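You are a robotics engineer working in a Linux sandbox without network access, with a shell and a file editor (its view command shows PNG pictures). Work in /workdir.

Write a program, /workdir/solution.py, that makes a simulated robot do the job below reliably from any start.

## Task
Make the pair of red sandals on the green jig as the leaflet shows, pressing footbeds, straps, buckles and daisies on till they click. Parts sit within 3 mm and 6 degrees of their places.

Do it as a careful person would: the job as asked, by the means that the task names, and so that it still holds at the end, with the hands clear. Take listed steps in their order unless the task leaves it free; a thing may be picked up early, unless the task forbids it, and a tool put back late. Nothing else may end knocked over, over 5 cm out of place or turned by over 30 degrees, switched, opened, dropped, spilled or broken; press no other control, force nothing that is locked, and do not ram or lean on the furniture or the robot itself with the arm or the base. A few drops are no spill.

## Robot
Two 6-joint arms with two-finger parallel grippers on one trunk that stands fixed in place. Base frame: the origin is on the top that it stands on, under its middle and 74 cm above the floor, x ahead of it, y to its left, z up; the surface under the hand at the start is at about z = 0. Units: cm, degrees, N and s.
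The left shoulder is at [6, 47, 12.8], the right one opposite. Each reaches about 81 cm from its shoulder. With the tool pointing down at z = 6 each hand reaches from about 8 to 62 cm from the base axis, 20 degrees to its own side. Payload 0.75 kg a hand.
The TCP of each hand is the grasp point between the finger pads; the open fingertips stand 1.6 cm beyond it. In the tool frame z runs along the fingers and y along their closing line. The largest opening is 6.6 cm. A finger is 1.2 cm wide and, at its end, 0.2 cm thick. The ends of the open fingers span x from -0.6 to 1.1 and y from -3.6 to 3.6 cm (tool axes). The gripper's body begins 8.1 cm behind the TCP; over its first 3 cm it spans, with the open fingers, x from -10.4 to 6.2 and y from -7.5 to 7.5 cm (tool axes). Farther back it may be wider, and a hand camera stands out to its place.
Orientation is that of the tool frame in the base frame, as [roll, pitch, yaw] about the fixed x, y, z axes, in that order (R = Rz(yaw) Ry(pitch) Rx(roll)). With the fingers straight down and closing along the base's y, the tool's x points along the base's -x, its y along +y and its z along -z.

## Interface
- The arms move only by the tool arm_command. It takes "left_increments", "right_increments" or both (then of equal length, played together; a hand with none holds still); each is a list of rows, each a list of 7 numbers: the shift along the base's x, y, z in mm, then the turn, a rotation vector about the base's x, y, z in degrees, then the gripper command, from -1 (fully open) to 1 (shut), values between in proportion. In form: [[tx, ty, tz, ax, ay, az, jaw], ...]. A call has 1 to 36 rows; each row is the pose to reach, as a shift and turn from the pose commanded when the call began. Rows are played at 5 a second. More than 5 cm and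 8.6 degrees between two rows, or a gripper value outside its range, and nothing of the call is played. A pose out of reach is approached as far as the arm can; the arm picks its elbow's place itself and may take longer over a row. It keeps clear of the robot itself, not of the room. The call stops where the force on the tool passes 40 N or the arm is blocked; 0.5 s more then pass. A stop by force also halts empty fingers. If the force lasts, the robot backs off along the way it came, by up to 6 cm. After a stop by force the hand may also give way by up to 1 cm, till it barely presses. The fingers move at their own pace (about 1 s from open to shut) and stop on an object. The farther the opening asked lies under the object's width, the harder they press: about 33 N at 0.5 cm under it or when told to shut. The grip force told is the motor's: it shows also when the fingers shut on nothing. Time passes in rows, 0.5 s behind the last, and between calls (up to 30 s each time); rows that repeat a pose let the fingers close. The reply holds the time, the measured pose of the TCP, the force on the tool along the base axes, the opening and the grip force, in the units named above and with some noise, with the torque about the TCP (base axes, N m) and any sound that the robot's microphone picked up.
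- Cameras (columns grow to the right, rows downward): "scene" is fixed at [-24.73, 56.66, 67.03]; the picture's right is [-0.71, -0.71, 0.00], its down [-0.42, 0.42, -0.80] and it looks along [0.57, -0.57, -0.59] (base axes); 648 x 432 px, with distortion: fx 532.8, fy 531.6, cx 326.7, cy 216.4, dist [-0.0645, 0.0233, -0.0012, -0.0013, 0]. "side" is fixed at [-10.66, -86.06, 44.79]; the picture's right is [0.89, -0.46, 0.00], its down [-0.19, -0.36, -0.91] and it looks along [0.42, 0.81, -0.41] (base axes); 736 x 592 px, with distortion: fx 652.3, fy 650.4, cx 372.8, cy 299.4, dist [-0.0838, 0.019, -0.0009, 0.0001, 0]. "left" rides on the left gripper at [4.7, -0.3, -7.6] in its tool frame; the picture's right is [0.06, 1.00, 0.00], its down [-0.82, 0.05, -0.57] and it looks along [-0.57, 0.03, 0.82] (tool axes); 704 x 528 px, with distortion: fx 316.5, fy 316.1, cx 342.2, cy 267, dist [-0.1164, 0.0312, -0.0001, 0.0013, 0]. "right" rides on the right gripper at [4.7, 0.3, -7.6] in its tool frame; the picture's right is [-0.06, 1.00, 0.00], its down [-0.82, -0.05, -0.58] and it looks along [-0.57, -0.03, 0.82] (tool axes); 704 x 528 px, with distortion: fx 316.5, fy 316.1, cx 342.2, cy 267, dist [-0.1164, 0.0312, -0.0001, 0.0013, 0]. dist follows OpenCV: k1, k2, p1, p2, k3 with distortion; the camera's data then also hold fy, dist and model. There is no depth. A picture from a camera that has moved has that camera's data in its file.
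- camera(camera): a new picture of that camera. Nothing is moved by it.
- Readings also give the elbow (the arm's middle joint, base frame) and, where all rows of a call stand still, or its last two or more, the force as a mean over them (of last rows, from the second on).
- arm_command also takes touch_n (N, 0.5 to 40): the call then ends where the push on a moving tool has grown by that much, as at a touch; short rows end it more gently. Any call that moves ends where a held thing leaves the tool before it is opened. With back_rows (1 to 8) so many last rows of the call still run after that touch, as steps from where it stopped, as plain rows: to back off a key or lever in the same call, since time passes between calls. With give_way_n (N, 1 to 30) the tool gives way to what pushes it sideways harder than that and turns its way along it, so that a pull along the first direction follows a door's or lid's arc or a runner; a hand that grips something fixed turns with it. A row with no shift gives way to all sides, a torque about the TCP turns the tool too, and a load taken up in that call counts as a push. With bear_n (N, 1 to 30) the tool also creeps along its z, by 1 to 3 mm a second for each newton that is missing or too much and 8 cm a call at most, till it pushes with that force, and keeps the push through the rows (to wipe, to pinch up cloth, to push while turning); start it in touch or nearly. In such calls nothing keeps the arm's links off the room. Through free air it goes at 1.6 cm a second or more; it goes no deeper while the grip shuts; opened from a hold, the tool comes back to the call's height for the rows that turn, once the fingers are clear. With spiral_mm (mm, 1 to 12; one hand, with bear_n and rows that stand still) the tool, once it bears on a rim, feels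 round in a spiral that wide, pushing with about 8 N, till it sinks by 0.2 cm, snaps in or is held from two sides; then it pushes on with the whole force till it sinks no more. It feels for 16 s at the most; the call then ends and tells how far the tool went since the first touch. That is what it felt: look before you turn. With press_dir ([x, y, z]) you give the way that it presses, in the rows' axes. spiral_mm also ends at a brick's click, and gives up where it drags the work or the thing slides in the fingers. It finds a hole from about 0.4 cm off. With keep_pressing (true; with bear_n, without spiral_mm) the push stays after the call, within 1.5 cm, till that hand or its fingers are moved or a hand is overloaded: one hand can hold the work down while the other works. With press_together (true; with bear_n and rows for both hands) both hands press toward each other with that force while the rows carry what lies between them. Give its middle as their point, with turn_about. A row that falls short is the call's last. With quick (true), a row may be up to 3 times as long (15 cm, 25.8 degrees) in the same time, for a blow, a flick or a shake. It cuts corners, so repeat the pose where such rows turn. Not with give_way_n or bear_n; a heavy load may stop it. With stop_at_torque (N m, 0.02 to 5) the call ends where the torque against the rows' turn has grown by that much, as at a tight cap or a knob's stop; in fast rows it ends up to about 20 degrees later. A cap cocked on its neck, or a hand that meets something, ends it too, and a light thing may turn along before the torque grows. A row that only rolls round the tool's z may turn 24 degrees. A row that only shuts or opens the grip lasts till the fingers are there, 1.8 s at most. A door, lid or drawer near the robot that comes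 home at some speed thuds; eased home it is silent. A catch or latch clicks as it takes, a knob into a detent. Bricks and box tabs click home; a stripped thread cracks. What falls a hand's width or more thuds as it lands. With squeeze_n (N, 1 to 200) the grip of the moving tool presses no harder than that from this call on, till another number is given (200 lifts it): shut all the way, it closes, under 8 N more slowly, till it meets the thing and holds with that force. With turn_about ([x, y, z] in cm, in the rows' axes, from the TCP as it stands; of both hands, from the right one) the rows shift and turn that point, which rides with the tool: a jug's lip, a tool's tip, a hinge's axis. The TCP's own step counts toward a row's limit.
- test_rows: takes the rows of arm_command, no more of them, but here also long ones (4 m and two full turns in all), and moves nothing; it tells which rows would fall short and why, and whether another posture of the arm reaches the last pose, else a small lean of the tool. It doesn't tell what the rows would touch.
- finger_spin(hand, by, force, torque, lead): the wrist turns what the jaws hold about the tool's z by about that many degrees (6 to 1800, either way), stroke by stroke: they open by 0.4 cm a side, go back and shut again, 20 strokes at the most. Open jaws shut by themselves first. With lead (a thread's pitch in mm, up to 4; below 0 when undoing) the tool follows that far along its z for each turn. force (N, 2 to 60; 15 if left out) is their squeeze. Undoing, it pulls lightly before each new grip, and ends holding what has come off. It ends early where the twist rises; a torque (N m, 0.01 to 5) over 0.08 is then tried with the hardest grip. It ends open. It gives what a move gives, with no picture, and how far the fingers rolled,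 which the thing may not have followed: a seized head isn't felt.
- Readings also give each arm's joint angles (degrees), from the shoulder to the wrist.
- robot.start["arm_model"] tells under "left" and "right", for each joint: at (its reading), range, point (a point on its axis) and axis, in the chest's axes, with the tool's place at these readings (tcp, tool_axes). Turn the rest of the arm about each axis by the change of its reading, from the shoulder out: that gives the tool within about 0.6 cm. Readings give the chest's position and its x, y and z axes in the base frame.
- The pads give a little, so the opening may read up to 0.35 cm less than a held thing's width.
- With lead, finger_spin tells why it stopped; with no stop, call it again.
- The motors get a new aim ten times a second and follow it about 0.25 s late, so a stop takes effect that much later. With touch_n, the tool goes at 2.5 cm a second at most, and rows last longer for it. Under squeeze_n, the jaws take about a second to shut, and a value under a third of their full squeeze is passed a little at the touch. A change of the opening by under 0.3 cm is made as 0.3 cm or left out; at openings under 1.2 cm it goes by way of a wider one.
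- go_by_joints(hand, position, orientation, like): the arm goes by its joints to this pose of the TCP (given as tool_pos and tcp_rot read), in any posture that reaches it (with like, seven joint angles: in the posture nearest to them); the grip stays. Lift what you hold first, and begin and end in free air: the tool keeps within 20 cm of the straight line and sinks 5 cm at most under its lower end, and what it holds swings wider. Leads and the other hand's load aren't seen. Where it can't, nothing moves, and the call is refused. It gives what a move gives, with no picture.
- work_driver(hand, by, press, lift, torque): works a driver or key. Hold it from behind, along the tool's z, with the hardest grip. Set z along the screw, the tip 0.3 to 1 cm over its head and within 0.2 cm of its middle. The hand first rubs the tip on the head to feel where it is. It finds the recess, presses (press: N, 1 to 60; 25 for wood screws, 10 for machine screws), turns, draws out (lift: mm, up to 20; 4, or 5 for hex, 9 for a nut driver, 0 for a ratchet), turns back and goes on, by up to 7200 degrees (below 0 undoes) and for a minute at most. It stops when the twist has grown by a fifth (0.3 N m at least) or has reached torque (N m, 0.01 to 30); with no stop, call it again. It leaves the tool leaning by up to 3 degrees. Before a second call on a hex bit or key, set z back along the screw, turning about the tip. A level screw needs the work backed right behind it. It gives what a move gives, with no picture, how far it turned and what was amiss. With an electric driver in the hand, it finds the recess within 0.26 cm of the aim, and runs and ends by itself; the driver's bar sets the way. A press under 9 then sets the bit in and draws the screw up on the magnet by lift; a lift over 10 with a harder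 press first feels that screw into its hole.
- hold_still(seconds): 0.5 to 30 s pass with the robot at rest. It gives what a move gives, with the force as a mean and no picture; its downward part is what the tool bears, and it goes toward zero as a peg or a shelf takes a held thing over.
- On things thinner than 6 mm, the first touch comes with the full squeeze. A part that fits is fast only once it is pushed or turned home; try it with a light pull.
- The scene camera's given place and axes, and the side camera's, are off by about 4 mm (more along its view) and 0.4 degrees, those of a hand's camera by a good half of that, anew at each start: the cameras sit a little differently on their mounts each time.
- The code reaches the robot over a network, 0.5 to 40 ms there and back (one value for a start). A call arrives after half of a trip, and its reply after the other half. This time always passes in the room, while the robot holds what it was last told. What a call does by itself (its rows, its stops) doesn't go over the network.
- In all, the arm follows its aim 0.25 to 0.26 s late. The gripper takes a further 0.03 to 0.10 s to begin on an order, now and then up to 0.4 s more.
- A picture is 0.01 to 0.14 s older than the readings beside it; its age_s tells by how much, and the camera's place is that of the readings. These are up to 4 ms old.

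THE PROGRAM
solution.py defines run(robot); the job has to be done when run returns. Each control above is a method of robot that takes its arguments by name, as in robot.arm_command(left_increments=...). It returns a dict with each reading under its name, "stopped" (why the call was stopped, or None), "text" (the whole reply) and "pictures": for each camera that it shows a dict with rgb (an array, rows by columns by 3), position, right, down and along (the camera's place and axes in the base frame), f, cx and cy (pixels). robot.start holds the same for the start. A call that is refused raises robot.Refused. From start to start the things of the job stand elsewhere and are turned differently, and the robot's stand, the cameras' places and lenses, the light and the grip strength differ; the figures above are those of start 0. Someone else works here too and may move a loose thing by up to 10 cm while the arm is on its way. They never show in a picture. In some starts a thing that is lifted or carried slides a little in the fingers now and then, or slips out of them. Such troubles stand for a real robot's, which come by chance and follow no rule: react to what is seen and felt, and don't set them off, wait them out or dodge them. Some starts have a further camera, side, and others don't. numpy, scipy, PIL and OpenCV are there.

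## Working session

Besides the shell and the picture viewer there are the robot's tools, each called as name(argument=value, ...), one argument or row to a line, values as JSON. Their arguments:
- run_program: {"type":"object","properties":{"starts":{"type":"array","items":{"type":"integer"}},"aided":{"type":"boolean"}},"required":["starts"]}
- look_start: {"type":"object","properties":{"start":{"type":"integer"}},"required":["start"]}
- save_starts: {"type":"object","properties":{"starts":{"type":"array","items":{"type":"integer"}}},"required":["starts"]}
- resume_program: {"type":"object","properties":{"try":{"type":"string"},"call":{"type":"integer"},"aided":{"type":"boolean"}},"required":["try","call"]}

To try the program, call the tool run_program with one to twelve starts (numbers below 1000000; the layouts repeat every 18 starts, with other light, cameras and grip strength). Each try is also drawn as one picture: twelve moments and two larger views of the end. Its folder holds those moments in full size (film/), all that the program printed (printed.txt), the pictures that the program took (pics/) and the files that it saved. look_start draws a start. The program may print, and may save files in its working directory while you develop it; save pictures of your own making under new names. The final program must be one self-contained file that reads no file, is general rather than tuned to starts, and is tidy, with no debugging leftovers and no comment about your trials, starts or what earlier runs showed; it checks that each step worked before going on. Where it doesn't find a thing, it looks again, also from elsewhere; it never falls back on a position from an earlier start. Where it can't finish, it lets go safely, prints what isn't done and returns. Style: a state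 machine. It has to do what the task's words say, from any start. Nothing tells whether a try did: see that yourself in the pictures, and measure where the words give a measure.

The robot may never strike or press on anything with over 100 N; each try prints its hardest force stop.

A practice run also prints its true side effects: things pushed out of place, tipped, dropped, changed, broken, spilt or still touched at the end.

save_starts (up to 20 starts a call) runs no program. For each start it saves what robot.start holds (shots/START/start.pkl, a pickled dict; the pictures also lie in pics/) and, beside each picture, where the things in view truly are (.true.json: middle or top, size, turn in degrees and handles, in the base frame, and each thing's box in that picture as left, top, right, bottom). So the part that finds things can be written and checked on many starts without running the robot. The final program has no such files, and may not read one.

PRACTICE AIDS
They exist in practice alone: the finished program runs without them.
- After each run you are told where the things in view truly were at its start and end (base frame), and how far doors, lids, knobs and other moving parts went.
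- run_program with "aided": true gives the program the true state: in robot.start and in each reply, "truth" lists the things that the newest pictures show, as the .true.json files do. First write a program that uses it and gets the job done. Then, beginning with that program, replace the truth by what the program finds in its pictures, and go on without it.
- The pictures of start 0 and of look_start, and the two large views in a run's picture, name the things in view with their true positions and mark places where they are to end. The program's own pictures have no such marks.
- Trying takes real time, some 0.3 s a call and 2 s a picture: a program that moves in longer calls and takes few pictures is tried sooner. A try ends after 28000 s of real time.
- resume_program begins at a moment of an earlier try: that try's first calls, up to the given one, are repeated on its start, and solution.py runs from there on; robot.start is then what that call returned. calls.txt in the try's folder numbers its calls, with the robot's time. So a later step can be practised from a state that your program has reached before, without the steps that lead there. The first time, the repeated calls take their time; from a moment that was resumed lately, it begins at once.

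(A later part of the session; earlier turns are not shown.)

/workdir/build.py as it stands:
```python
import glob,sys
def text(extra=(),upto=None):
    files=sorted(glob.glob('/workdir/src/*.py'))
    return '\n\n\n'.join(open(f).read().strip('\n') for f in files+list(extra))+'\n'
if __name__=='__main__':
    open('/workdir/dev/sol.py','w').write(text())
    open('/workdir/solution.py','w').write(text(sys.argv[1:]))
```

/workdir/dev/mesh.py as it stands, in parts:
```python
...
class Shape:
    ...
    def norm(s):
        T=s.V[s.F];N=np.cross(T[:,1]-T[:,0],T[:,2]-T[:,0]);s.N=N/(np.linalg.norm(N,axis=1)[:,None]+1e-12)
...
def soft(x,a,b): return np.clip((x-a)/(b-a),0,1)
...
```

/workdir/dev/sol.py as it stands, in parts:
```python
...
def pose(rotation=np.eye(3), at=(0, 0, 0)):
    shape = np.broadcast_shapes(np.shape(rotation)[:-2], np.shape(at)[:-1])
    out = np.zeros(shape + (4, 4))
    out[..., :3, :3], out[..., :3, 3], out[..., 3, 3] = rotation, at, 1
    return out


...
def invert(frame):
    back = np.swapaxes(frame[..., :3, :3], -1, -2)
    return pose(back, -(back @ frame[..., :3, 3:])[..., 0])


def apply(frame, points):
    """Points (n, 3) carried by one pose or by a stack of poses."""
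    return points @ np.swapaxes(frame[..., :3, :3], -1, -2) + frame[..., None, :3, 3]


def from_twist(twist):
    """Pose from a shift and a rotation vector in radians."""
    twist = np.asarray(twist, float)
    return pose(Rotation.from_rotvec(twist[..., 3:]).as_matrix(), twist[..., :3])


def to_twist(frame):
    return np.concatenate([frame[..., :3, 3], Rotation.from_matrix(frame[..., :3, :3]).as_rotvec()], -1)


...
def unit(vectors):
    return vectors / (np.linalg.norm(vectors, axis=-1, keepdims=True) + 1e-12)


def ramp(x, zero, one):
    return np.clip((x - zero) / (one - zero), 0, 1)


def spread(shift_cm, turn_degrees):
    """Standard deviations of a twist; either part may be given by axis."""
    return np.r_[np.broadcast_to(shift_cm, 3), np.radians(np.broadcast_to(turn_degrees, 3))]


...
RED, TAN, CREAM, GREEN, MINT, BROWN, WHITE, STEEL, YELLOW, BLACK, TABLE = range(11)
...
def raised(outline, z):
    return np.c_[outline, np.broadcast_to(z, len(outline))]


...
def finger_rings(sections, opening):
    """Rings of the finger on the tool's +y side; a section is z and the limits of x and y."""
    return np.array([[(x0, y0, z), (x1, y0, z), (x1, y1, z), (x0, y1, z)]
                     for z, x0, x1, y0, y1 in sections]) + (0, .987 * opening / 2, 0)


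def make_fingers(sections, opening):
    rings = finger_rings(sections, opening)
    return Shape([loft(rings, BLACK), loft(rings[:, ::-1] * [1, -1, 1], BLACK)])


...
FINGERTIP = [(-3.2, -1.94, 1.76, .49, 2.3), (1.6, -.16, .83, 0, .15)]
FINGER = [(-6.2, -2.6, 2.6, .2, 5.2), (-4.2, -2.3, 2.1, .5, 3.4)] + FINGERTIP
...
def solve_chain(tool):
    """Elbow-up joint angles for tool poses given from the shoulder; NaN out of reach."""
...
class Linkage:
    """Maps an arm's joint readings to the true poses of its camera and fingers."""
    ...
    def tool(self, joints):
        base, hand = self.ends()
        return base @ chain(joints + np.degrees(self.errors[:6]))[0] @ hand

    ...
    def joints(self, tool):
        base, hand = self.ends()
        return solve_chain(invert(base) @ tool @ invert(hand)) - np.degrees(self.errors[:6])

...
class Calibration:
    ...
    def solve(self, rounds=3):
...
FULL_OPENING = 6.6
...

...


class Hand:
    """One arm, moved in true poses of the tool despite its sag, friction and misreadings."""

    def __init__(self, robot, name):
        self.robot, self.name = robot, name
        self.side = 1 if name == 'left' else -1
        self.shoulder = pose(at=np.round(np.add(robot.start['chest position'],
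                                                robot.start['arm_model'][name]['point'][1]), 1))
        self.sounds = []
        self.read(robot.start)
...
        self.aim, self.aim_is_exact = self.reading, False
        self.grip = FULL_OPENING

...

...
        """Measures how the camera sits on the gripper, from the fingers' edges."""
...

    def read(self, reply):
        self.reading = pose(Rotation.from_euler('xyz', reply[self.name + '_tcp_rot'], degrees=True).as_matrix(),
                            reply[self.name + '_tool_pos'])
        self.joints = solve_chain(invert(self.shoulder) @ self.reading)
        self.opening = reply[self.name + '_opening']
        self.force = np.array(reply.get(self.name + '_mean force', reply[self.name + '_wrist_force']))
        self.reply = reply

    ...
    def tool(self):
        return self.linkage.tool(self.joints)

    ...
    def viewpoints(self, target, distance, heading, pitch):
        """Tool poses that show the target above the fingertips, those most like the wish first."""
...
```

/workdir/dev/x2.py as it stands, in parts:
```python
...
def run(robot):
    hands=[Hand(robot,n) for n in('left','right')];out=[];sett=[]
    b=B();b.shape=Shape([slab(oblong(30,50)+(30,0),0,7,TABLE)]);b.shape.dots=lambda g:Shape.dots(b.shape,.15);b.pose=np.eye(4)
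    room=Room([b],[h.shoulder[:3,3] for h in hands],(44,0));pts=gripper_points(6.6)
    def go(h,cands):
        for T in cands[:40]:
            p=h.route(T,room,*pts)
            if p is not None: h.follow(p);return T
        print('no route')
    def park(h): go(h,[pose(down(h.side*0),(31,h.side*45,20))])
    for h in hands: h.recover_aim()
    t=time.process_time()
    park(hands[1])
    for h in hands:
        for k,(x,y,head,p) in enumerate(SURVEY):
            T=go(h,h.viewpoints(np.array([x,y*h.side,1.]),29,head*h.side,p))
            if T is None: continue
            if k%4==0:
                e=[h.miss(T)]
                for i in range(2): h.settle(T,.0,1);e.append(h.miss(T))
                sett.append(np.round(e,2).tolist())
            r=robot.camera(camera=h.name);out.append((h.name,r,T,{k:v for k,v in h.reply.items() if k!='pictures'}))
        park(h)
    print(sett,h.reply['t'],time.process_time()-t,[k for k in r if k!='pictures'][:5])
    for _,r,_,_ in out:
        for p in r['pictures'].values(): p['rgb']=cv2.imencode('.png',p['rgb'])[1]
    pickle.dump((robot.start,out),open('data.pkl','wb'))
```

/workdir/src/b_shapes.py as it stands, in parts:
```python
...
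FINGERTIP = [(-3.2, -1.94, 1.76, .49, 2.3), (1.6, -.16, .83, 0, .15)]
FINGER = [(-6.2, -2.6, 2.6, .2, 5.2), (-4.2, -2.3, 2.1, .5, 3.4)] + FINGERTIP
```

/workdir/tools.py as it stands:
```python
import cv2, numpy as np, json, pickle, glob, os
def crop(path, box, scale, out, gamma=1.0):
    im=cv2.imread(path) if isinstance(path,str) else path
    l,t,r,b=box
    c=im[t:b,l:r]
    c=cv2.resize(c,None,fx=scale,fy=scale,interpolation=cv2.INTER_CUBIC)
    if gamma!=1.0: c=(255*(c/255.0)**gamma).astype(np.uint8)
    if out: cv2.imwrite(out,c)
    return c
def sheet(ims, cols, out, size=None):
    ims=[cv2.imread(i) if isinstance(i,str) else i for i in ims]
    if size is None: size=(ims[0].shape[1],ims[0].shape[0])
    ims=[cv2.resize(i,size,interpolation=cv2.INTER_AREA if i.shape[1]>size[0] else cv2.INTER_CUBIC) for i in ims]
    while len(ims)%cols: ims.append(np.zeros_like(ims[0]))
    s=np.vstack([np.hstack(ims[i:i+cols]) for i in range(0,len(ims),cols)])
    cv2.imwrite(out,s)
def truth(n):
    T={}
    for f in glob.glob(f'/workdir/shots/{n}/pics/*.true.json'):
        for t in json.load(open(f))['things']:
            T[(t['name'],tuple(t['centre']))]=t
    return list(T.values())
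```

View /workdir/tmp/a.png

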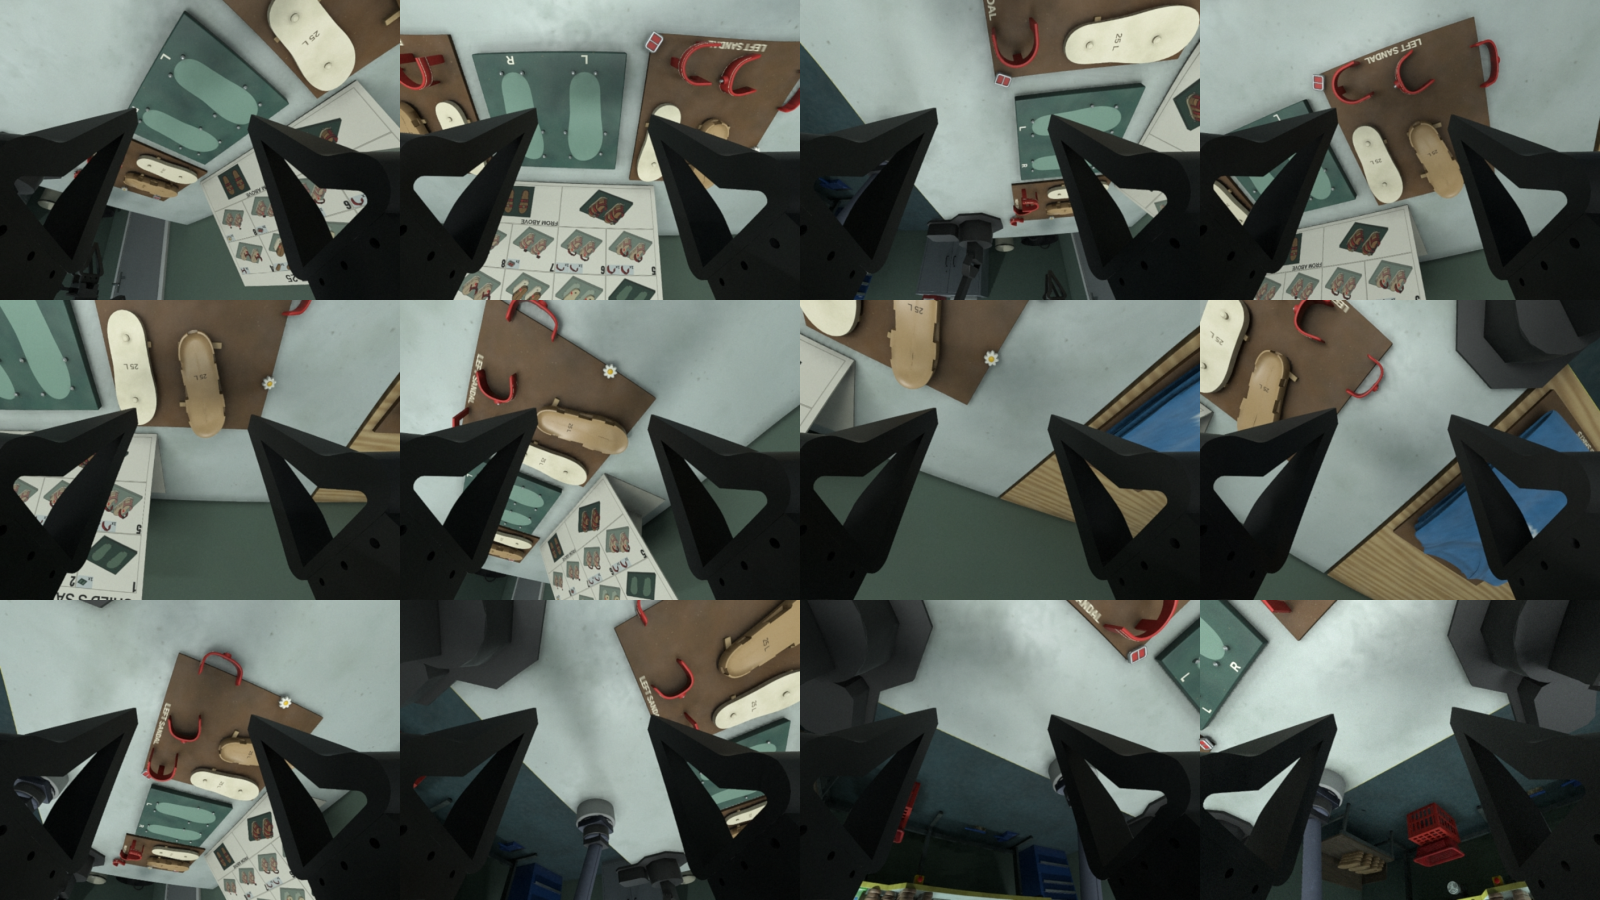

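```bash
cd /workdir; cat > src/c_vision.py <<'E'
# ---------------------------------------------------------------- pictures

PALE = (TAN, CREAM, MINT, WHITE, STEEL)


@dataclass(eq=False)
class Body:
    shape: Shape
    pose: np.ndarray

    @property
    def middle(self):
        return apply(self.pose, self.shape.middle[None])[0]


def likeness(colour, rgb):
    L = np.log(rgb + 6); a = L[..., 0] - L[..., 1]; b = L[..., 2] - L[..., 1]; y = rgb.mean(-1); soft = ramp; c = colour
    if c == RED: return soft(a + .6 * b, .3, .6)
    if c in (TAN, BROWN): return soft(a - b, .22, .38) * soft(a + .6 * b, .55, .3)
    if c == CREAM: return soft(a - b, .5, .36) * soft(a, -.16, -.08) * soft(y, 35, 55)
    if c == GREEN: return soft(a, -.1, -.2)
    if c == MINT: return soft(a, -.04, -.12) * soft(y, 50, 70)
    if c in (WHITE, STEEL, TABLE): return soft(np.abs(a - b), .38, .22) * soft(a, .4, .25) * soft(y, 30, 50)
    if c == YELLOW: return soft(-b, .5, .8) * soft(y, 60, 90)
    if c == BLACK: return soft(y, 125, 95)


@functools.lru_cache(maxsize=None)
def undistortion(width, height, f, fy, cx, cy, dist):
    """Maps to a slightly larger picture without distortion, its valid pixels and its centre."""
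    size, centre = (width + 60, height + 44), np.array([cx + 30, cy + 22])
    columns, rows = cv2.initUndistortRectifyMap(
        np.array([[f, 0, cx], [0, fy, cy], [0, 0, 1]]), np.array(dist), None,
        np.array([[f, 0, centre[0]], [0, f, centre[1]], [0, 0, 1]]), size, cv2.CV_32FC1)
    valid = (columns > 3) & (columns < width - 4) & (rows > 3) & (rows < height - 4)
    return columns, rows, valid.astype(np.uint8), centre


def sample(image, pixels, how=cv2.INTER_LINEAR):
    """Values of an image at pixels (rows, columns, 2); zero outside it."""
    return cv2.remap(image, pixels.astype(np.float32), None, how)


class View:
    """A picture of a hand camera, with the joint angles at which it was taken."""

    def __init__(self, picture, linkage, joints):
        height, width = picture['rgb'].shape[:2]
        columns, rows, valid, self.centre = undistortion(
            width, height, *[picture[key] for key in ('f', 'fy', 'cx', 'cy')], tuple(picture['dist']))
        self.f, self.linkage, self.joints = picture['f'], linkage, joints
        self.image = cv2.remap(cv2.GaussianBlur(picture['rgb'], (0, 0), .6), columns, rows, cv2.INTER_CUBIC)
        self.free = valid.copy()
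        self.gains = np.ones(3, np.float32)
        self.locate()

    def locate(self):
        self.tool = self.linkage.tool(self.joints)
        self.pose = self.tool @ self.linkage.mount

    def pixels(self, points):
        """Pixels of points given in the camera's axes."""
        return points[..., :2] / np.maximum(points[..., 2:], .3) * self.f + self.centre

    def project(self, points):
        return self.pixels(apply(invert(self.pose), points))

    def colours(self, pixels):
        return sample(self.image, pixels) * self.gains

    def shows(self, pixels):
        return sample(self.free, pixels, cv2.INTER_NEAREST) > 0

    def hide(self, points):
        """Takes the hull of these points out of the picture."""
        hull = cv2.convexHull(self.project(points).round().astype(np.int32))
        cv2.fillConvexPoly(self.free, hull, 0)
        cv2.polylines(self.free, [hull], True, 0, 7)

    def hide_fingers(self, sections, opening):
        rings = finger_rings(sections, opening)
        for side, k in itertools.product((1, -1), range(len(rings) - 1)):
            self.hide(apply(self.tool, rings[k:k + 2].reshape(-1, 3) * [1, side, 1]))

    def find_edges(self, pixels, normals, colours, reach):
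        """How far along its normal each outline pixel's true edge lies, and how clear that edge is."""
        steps = np.arange(-reach - 3, reach + 4)
        line = pixels[:, None] + steps[:, None] * normals[:, None]
        beside = 1.2 * normals[:, None, ::-1] * (-1, 1)
        profile = (self.colours(line - beside) + self.colours(line) + self.colours(line + beside)) / 3
        change = profile[:, 2:] - profile[:, :-2]
        steepness = np.linalg.norm(change, axis=-1) / 2
        before, here, after = steepness[:, 1:-3], steepness[:, 2:-2], steepness[:, 3:-1]
        alike = np.zeros(profile.shape[:2])
        for colour in np.unique(colours):
            alike[colours == colour] = likeness(colour, profile[colours == colour])
        darker = change[:, 2:-2].sum(-1) < 0
        ends = np.maximum(1 - alike[:, 5:-1], np.isin(colours, PALE)[:, None] * np.where(darker, .7, .3))
        ends = np.where(colours[:, None] == BLACK, ~darker, ends)
        scores = (alike[:, 1:-5] * ends * ramp(here / (profile[:, 3:-3].mean(-1) + 25), .02, .12)
                  * (here >= before) * (here > after) * self.shows(line[:, 3:-3]))
        offsets = steps[3:-3] + .5 * (before - after) / np.minimum(before - 2 * here + after, -1e-6)
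        best = np.arange(len(pixels)), (scores * np.exp(-.85 * (steps[3:-3] / reach) ** 2)).argmax(1)
        return np.clip(offsets[best], -reach - 1, reach + 1), scores[best]


class Aspect:
    """The side of a body that is turned to a camera."""

    def __init__(self, view, body):
        self.view, self.shape = view, body.shape
        in_camera = invert(view.pose) @ body.pose
        self.corners = apply(in_camera, self.shape.corners)
        eye = invert(in_camera)[:3, 3]
        self.facing = ((eye - self.shape.corners[self.shape.faces[:, 0]]) * self.shape.normals).sum(1) > 0
        triangles = self.corners[self.shape.faces[self.facing]]
        walls = np.cross(triangles[:, [2, 0, 1]], triangles[:, [1, 2, 0]])
        self.volumes, self.walls = (walls[:, 0] * triangles[:, 0]).sum(1), walls.astype(np.float32)
        pixels = view.pixels(self.corners)
        self.low, self.high = pixels.min(0), pixels.max(0)

    def hits(self, pixels):
        """Which pixels' rays meet the body, at what depth and colour; the farthest first."""
        inside = np.flatnonzero(((pixels >= self.low) & (pixels <= self.high)).all(1))
        rays = raised((pixels[inside] - self.view.centre) / self.view.f, 1).astype(np.float32)
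        a, b, c = [rays @ self.walls[:, k].T for k in range(3)]
        ray, face = np.nonzero(np.minimum(np.minimum(a, b), c) >= 0)
        depth = self.volumes[face] / (a[ray, face] + b[ray, face] + c[ray, face] + 1e-12)
        order = np.argsort(-depth)
        return inside[ray[order]], depth[order], self.shape.colours[self.facing][face[order]]

    def outline(self, aspects, step):
        """Points a step apart on the visible outline, with their pixels' normals and their colours."""
        first, second = self.facing[self.shape.edge_faces.T]
        edges = np.vstack([self.shape.edges[first & ~second], self.shape.edges[second & ~first, ::-1]])
        faces = np.r_[self.shape.edge_faces[first & ~second, 0], self.shape.edge_faces[second & ~first, 1]]
        a, b = self.corners[edges[:, 0]], self.corners[edges[:, 1]]
        length = np.r_[0, np.cumsum(np.linalg.norm(np.cross(unit(a), unit(b)), axis=1) * self.view.f)]
        at = np.arange(step / 2, length[-1], step)
        k = np.searchsorted(length, at, 'right') - 1
        points = a[k] + (b[k] - a[k]) * ((at - length[k]) / np.diff(length)[k])[:, None]
        normals, colours = unit(np.cross(a[k], b[k])[:, :2]), self.shape.colours[faces[k]]
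        pixels, z = self.view.pixels(points), points[:, 2]
        keep = (z > 2) & self.view.shows(pixels[None])[0] if len(z) else z > 2
        points, normals, colours, pixels, z = points[keep], normals[keep], colours[keep], pixels[keep], z[keep]
        (outer, inner), (behind, own) = np.reshape(
            cast(aspects, np.vstack([pixels + 1.5 * normals, pixels - .7 * normals])), (2, 2, -1))
        keep = (own == colours) & (behind != colours) & (inner > z - .45) & (outer > z - .4)
        return points[keep], normals[keep], colours[keep]


def cast(aspects, pixels):
    """Depth and colour of the nearest surface at each pixel."""
    depths, colours = np.full(len(pixels), 1e3), np.full(len(pixels), TABLE)
    for aspect in aspects:
        ray, depth, colour = aspect.hits(pixels)
        nearer = (depth > 0) & (depth < depths[ray])
        depths[ray[nearer]], colours[ray[nearer]] = depth[nearer], colour[nearer]
    return depths, colours


def in_line(view, bodies, group):
    """The bodies that may hide the group or lie behind it."""
    def cones(these):
        rays = np.reshape([body.middle for body in these], (-1, 3)) - view.pose[:3, 3]
        sines = np.array([body.shape.radius for body in these]) / np.linalg.norm(rays, axis=1)
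        return unit(rays), np.arcsin(np.minimum(sines, 1))
    (rays, widths), (own_rays, own_widths) = cones(bodies), cones(group)
    near = (np.arccos(np.clip(rays @ own_rays.T, -1, 1)) < widths[:, None] + own_widths).any(1)
    return [body for body, keep in zip(bodies, near) if keep and body not in group]


@dataclass
class Fit:
    carry: np.ndarray  # takes the bodies from where they were thought to where they are seen
    information: np.ndarray
    share: float  # of the visible outline that lies on edges
    count: int


def fit_edges(group, views, others, frame, spreads, reaches, step=4.):
    """Moves a rigid group of bodies onto the edges in the views; spreads bound that move in the frame's axes."""
    scenery = [[Aspect(view, body) for body in in_line(view, others, group)] for view in views]
    moved, prior = np.eye(4), np.diag(spreads ** -2.)
    for reach in reaches:
        carry = frame @ moved @ invert(frame)
        rows = [np.zeros((0, 8))]
        for view, still in zip(views, scenery):
            aspects = [Aspect(view, Body(body.shape, carry @ body.pose)) for body in group]
            points, normals, colours = map(np.concatenate, zip(*[
                aspect.outline(aspects + still, step) for aspect in aspects]))
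            if len(points):
                ways = view.f / points[:, 2:] * np.c_[normals, -(normals * points[:, :2]).sum(1) / points[:, 2]]
                to_frame = invert(frame @ moved) @ view.pose
                ways = ways @ to_frame[:3, :3].T
                rows.append(np.c_[ways, np.cross(apply(to_frame, points), ways),
                                  np.transpose(view.find_edges(view.pixels(points), normals, colours, reach))])
        rows = np.vstack(rows)
        slopes, offsets, clear = rows[:, :6], rows[:, 6], rows[:, 7] * (rows[:, 7] > .12)
        twist = np.zeros(6)
        for scale in np.maximum(reach / np.array([1.5, 3, 5, 5]), .5):
            weights = clear / (1 + ((offsets - slopes @ twist) / scale) ** 2) / (2 * scale) ** 2
            information = (slopes.T * weights) @ slopes
            twist = np.linalg.solve(information + prior, slopes.T @ (weights * offsets) - prior @ to_twist(moved))
        moved = moved @ from_twist(twist)
    on_edge = (clear > 0) * ramp(abs(offsets - slopes @ twist), 2, 1)
    return Fit(frame @ moved @ invert(frame), information, on_edge.sum() / (len(rows) + 5), len(rows))
E
python - <<'E'
s=open('/workdir/src/f_hand.py').read()
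s=s.replace("""        picture = robot.start['pictures'][name]
        camera = pose(Rotation.from_matrix(np.c_[picture['right'], picture['down'], picture['along']]).as_matrix(),
                      picture['position'])
        self.linkage = Linkage(self.shoulder, invert(self.reading) @ camera)
        self.aim, self.aim_is_exact = self.reading, False
        self.grip = FULL_OPENING
""","""        self.given_mount = invert(self.reading) @ camera_pose(robot.start['pictures'][name])
        self.linkage = Linkage(self.shoulder, self.given_mount)
        self.aim, self.aim_is_exact = self.reading, False
        self.grip = FULL_OPENING

    def view(self, picture):
        reading = camera_pose(picture) @ invert(self.given_mount)
        return View(picture, self.linkage, solve_chain(invert(self.shoulder) @ reading))

    def find_mount(self, view):
        \"\"\"Measures how the camera sits on the gripper, from the fingers' edges.\"\"\"
        view.hide_fingers(FINGER[:-1], self.opening)
        fingers = Body(make_fingers(FINGERTIP, self.opening), view.tool)
        fit = fit_edges([fingers], [view], [], view.pose, spread(.3, .5), (18, 14, 10, 6, 3, 2), 3.)
        if fit.share > .6:
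            self.linkage.mount = invert(fit.carry @ view.tool) @ view.pose
        return fit.share > .6
""")
s=s.replace('''class Hand:
''','''def camera_pose(picture):
    axes = np.c_[picture['right'], picture['down'], picture['along']]
    return pose(Rotation.from_matrix(axes).as_matrix(), picture['position'])


class Hand:
''')
open('/workdir/src/f_hand.py','w').write(s)
E
python build.py
cat > dev/d.py <<'E'
import sys; sys.path[:0]=['/workdir/dev','/workdir']
from sol import *
from tools import *
import time
np.set_printoptions(precision=2,suppress=True,linewidth=200)
class Stub:
    def __init__(s,start): s.start=start
def load(run):
    st,out=pickle.load(open(glob.glob(f'/workdir/runs/*_start{run}/data.pkl')[-1],'rb'))
    for _,r,_,_ in out:
        for p in r['pictures'].values(): p['rgb']=cv2.imdecode(p['rgb'],1)
    return st,out
def overlay(v,bodies,box=None,scale=1,reach=3,gamma=1.,mask=True):
    box=box or(0,0,*v.image.shape[1::-1]);img=np.clip(v.image*v.gains,0,255).astype(np.uint8)[:,:,::-1].copy()
    if mask: img[v.free==0,0]=np.maximum(img[v.free==0,0],90)
    im=crop(img,box,scale,None,gamma);A=[Aspect(v,b) for b in bodies]
    for a in A:
        P,n,c=a.outline(A,4.)
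        if not len(P): continue
        uv=v.pixels(P);o,w=v.find_edges(uv,n,c,reach)
        for p,nn,oo,ww in zip(uv,n,o,w):
            f=lambda p:tuple((((p-box[:2]+.5)*scale-.5)*16).astype(int))
            if ww>.12: cv2.line(im,f(p),f(p+oo*nn),(0,255,255),1,cv2.LINE_AA,4)
            cv2.circle(im,f(p),14,(0,255,0) if ww>.12 else (255,0,255),-1,cv2.LINE_AA,4)
    return im
E
cd dev; python - <<'E'
from d import *
ims=[];M=[]
for n in range(21):
    st=pickle.load(open(f'/workdir/shots/{n}/start.pkl','rb'))
    for name in('left','right'):
        h=Hand(Stub(st),name);v=h.view(st['pictures'][name]);ok=h.find_mount(v);M.append(np.r_[ok,h.linkage.mount[:3,3]])
print(np.array(M).mean(0),np.array(M).std(0))
for run,idx in(('007_start0',(0,2,4,6)),):
    d=pickle.load(open(f'/workdir/runs/{run}/data.pkl','rb'));st=d['start']
    h=Hand(Stub(st),'left');h.find_mount(h.view(st['pictures']['left']))
    for p in [p for p in d['pics'][:14] if p['cam']=='left'][::2][:4]:
        v=h.view(p['pic']);v.hide_fingers(FINGER,p['r']['left_opening']);ims.append(overlay(v,[],gamma=.7))
sheet(ims,4,'/workdir/tmp/a.png',(400,300))
E
```

```text
[ 0.95  4.6  -0.01 -7.38] [0.21 0.16 0.34 0.29]
```

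View /workdir/tmp/a.png

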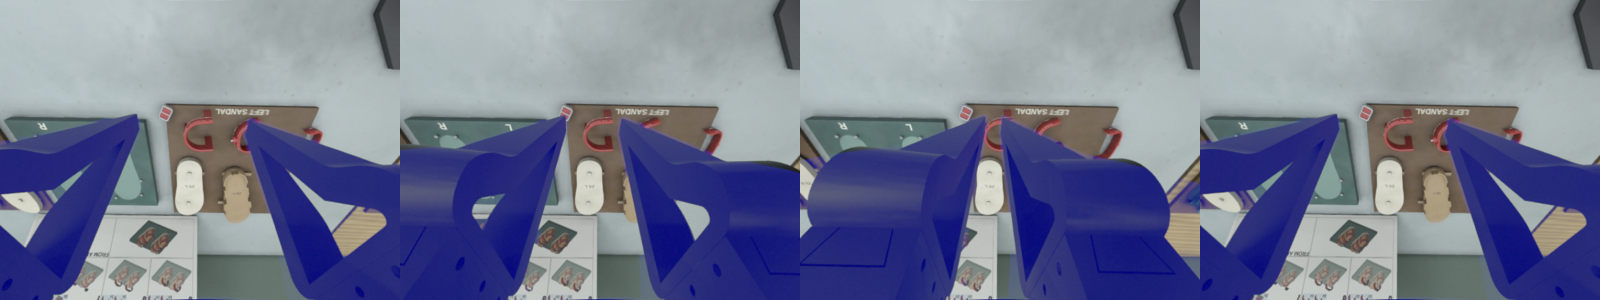

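```bash
cd /workdir; sed -i 's/FINGER = \[(-6.2, -2.6, 2.6, .2, 5.2)/FINGER = [(-6.2, -2.6, 2.8, .2, 5.6)/' src/b_shapes.py; python build.py; cd dev; cat > cov.py <<'E'
from d import *
st=pickle.load(open('/workdir/shots/1/start.pkl','rb'));h=Hand(Stub(st),'left');pic=st['pictures']['left']
SV=[(32, 0, -55, 0), (32, 3, 0, -10), (20, 6, -100, 0), (28, 22, -20, -15), (44, 22, -10, -5), (42, 36, -60, -5),
          (38, 38, 35, -15), (24, 40, 0, -20), (24, 32, -80, -10), (14, 28, -110, -10), (8, 26, -60, -15), (28,20,-130,0)]
X,Y=np.meshgrid(np.arange(60,-6,-3.),np.arange(56,-22,-3.),indexing='ij');P=np.c_[X.ravel(),Y.ravel(),np.ones(X.size)];C=0
for x,y,hd,p in SV:
    T=h.viewpoints(np.array([x,y,1.]),30,hd,p)[0];v=View(pic,h.linkage,h.linkage.joints(T));v.hide_fingers(FINGER,6.6)
    d=v.pose[:3,3]-P;ok=v.shows(v.project(P)[None])[0]&(d[:,2]/np.linalg.norm(d,axis=1)>.62);C=C+ok
    print(T[:3,3],v.pose[:3,3],v.joints.round(0))
print('    '+''.join(f'{int(y):3d}' for y in Y[0]))
for x,r in zip(X[:,0],C.reshape(X.shape)): print(f'{int(x):3d} '+''.join(f'{c:3d}' if c else '  .' for c in r))
E
python cov.py
```

```text
[29.96  2.6  22.57] [27.06  6.2  29.93] [-62.  34.  41.  -0. 106.  -7.]
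[29.65  2.82 22.69] [25.36  2.51 30.25] [-61.  34.  40.  -2. 107. -62.]
[20.4   9.28 22.57] [20.89 13.88 29.93] [-69.   9.  79.  -0.  92.  31.]
[30.19 21.01 22.69] [27.69 21.59 31.  ] [-44.   8.  81.  -6. 104. -25.]
[42.58 22.07 22.77] [38.64 22.44 30.51] [-33.  21.  62.  -2. 102. -24.]
[41.14 37.13 22.77] [38.89 40.39 30.51] [-18.   3.  86.   3.  94.  43.]
[40.07 39.23 22.69] [38.16 37.51 31.  ] [ -7.   5.  85. -10. 101. -43.]
[28.28 39.82 22.4 ] [26.46 39.51 30.89] [-14. -11. 105.  -5. 105. -14.]
[23.91 31.48 22.81] [23.03 34.64 30.87] [-46. -18. 109.   6.  97.  35.]
[13.66 27.59 22.81] [14.48 30.77 30.87] [-74. -23. 114.   6.  98.  36.]
[ 9.04 23.84 22.69] [ 7.5  25.89 31.  ] [-78. -15. 107.  -5. 102. -19.]
[29.98 22.64 22.57] [32.71 26.38 29.93] [-45.  -3.  94.  -0.  89.  85.]
     56 53 50 47 44 41 38 35 32 29 26 23 20 17 14 11  8  5  2 -1 -4 -7-10-13-16-19
 60   3  3  3  3  3  3  3  2  3  5  4  4  5  5  6  5  3  3  2  1  1  1  1  .  .  .
 57   3  4  4  3  3  4  3  2  4  5  4  5  6  6  6  5  4  2  2  2  1  2  2  2  .  .
 54   4  4  4  4  5  4  3  3  3  5  4  6  6  6  7  6  5  3  4  4  2  2  2  2  1  .
 51   4  4  4  5  5  5  5  4  3  4  5  6  5  7  7  7  6  4  4  4  5  3  2  1  1  1
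 48   3  5  5  5  5  5  5  5  4  5  5  5  5  8  9  7  7  5  4  4  5  3  3  2  1  1
 45   2  4  5  6  5  5  5  5  5  6  6  6  7  7 10 10  8  8  5  6  5  3  2  2  1  1
 42   2  4  5  6  6  6  6  6  6  6  5  6  7  8 10  9  9  8  7  5  4  3  2  1  1  1
 39   1  2  4  6  7  7  7  7  7  7  6  6  8  8  8 10  8  8  5  4  3  2  1  1  1  2
 36   .  1  3  5  7  7  7  8  7  7  6  7  6  7  8  8  8  6  6  4  3  2  2  2  2  2
 33   .  2  3  4  5  6  7  8  7  7  8  6  6  6  8  8  7  6  6  5  3  2  2  2  3  3
 30   1  2  3  4  5  6  7  8  9  7  6  6  6  7  7  7  7  6  7  5  3  3  3  3  3  3
 27   2  3  4  4  5  5  6  9  8  7  7  7  8  6  7  7  8  7  7  6  5  4  2  2  2  2
 24   2  2  4  4  5  5  6  7  8  7  7  7  7  8  7  7  7  7  7  7  7  6  4  3  2  2
 21   2  2  2  3  3  5  6  7  7  8  7  8  8  9  9  8  7  8  8  8  7  6  3  2  1  1
 18   2  2  2  3  3  4  5  5  6  7  7  6  7  8  8  8  6  6  7  7  6  5  3  2  2  1
 15   2  2  2  2  3  4  5  5  6  6  5  4  5  8  8  7  6  6  6  7  6  4  3  2  2  2
 12   2  2  1  1  1  5  5  5  5  5  4  2  2  4  4  5  5  6  6  6  5  3  3  2  2  2
  9   .  .  .  .  .  3  4  4  4  4  3  2  2  4  4  4  4  4  3  5  4  3  3  2  2  2
  6   .  .  .  .  .  2  4  4  4  4  3  3  2  3  4  4  4  4  3  2  2  2  2  2  2  2
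  3   .  .  .  .  .  1  3  4  4  3  2  3  2  3  3  3  3  3  1  1  1  .  1  1  1  .
  0   .  .  .  .  1  1  3  4  4  3  2  2  3  3  2  3  2  2  1  1  1  .  .  .  1  .
 -3   .  .  .  .  1  1  1  2  3  3  2  2  3  3  3  2  2  2  1  1  .  .  .  .  .  .
```

```bash
cd /workdir; python - <<'E'
s=open('dev/x2.py').read()
a=s.index('SURVEY');b=s.index('class B')
s=s[:a]+"""SURVEY = [(32, 0, 30, -55, 0), (32, 3, 28, 0, -10), (22, 6, 25, -100, 0), (28, 20, 30, -130, 0), (14, 26, 30, -110, -10),
          (8, 26, 30, -60, -15), (24, 32, 26, -80, -10), (24, 40, 30, 0, -20), (38, 38, 30, 35, -15), (42, 36, 26, -60, -5),
          (44, 22, 30, -10, -5), (28, 22, 25, 20, -5)]
"""+s[b:]
s=s.replace("(x,y,head,p) in","(x,y,dist,head,p) in").replace("1.]),29,","1.]),dist,").replace("if k%4==0:","if 0:").replace("print(sett,h.reply['t'],time.process_time()-t,[k for k in r if k!='pictures'][:5])","")
open('dev/x2.py','w').write(s)
E
python build.py dev/x2.py
```

```text
(no output)
```

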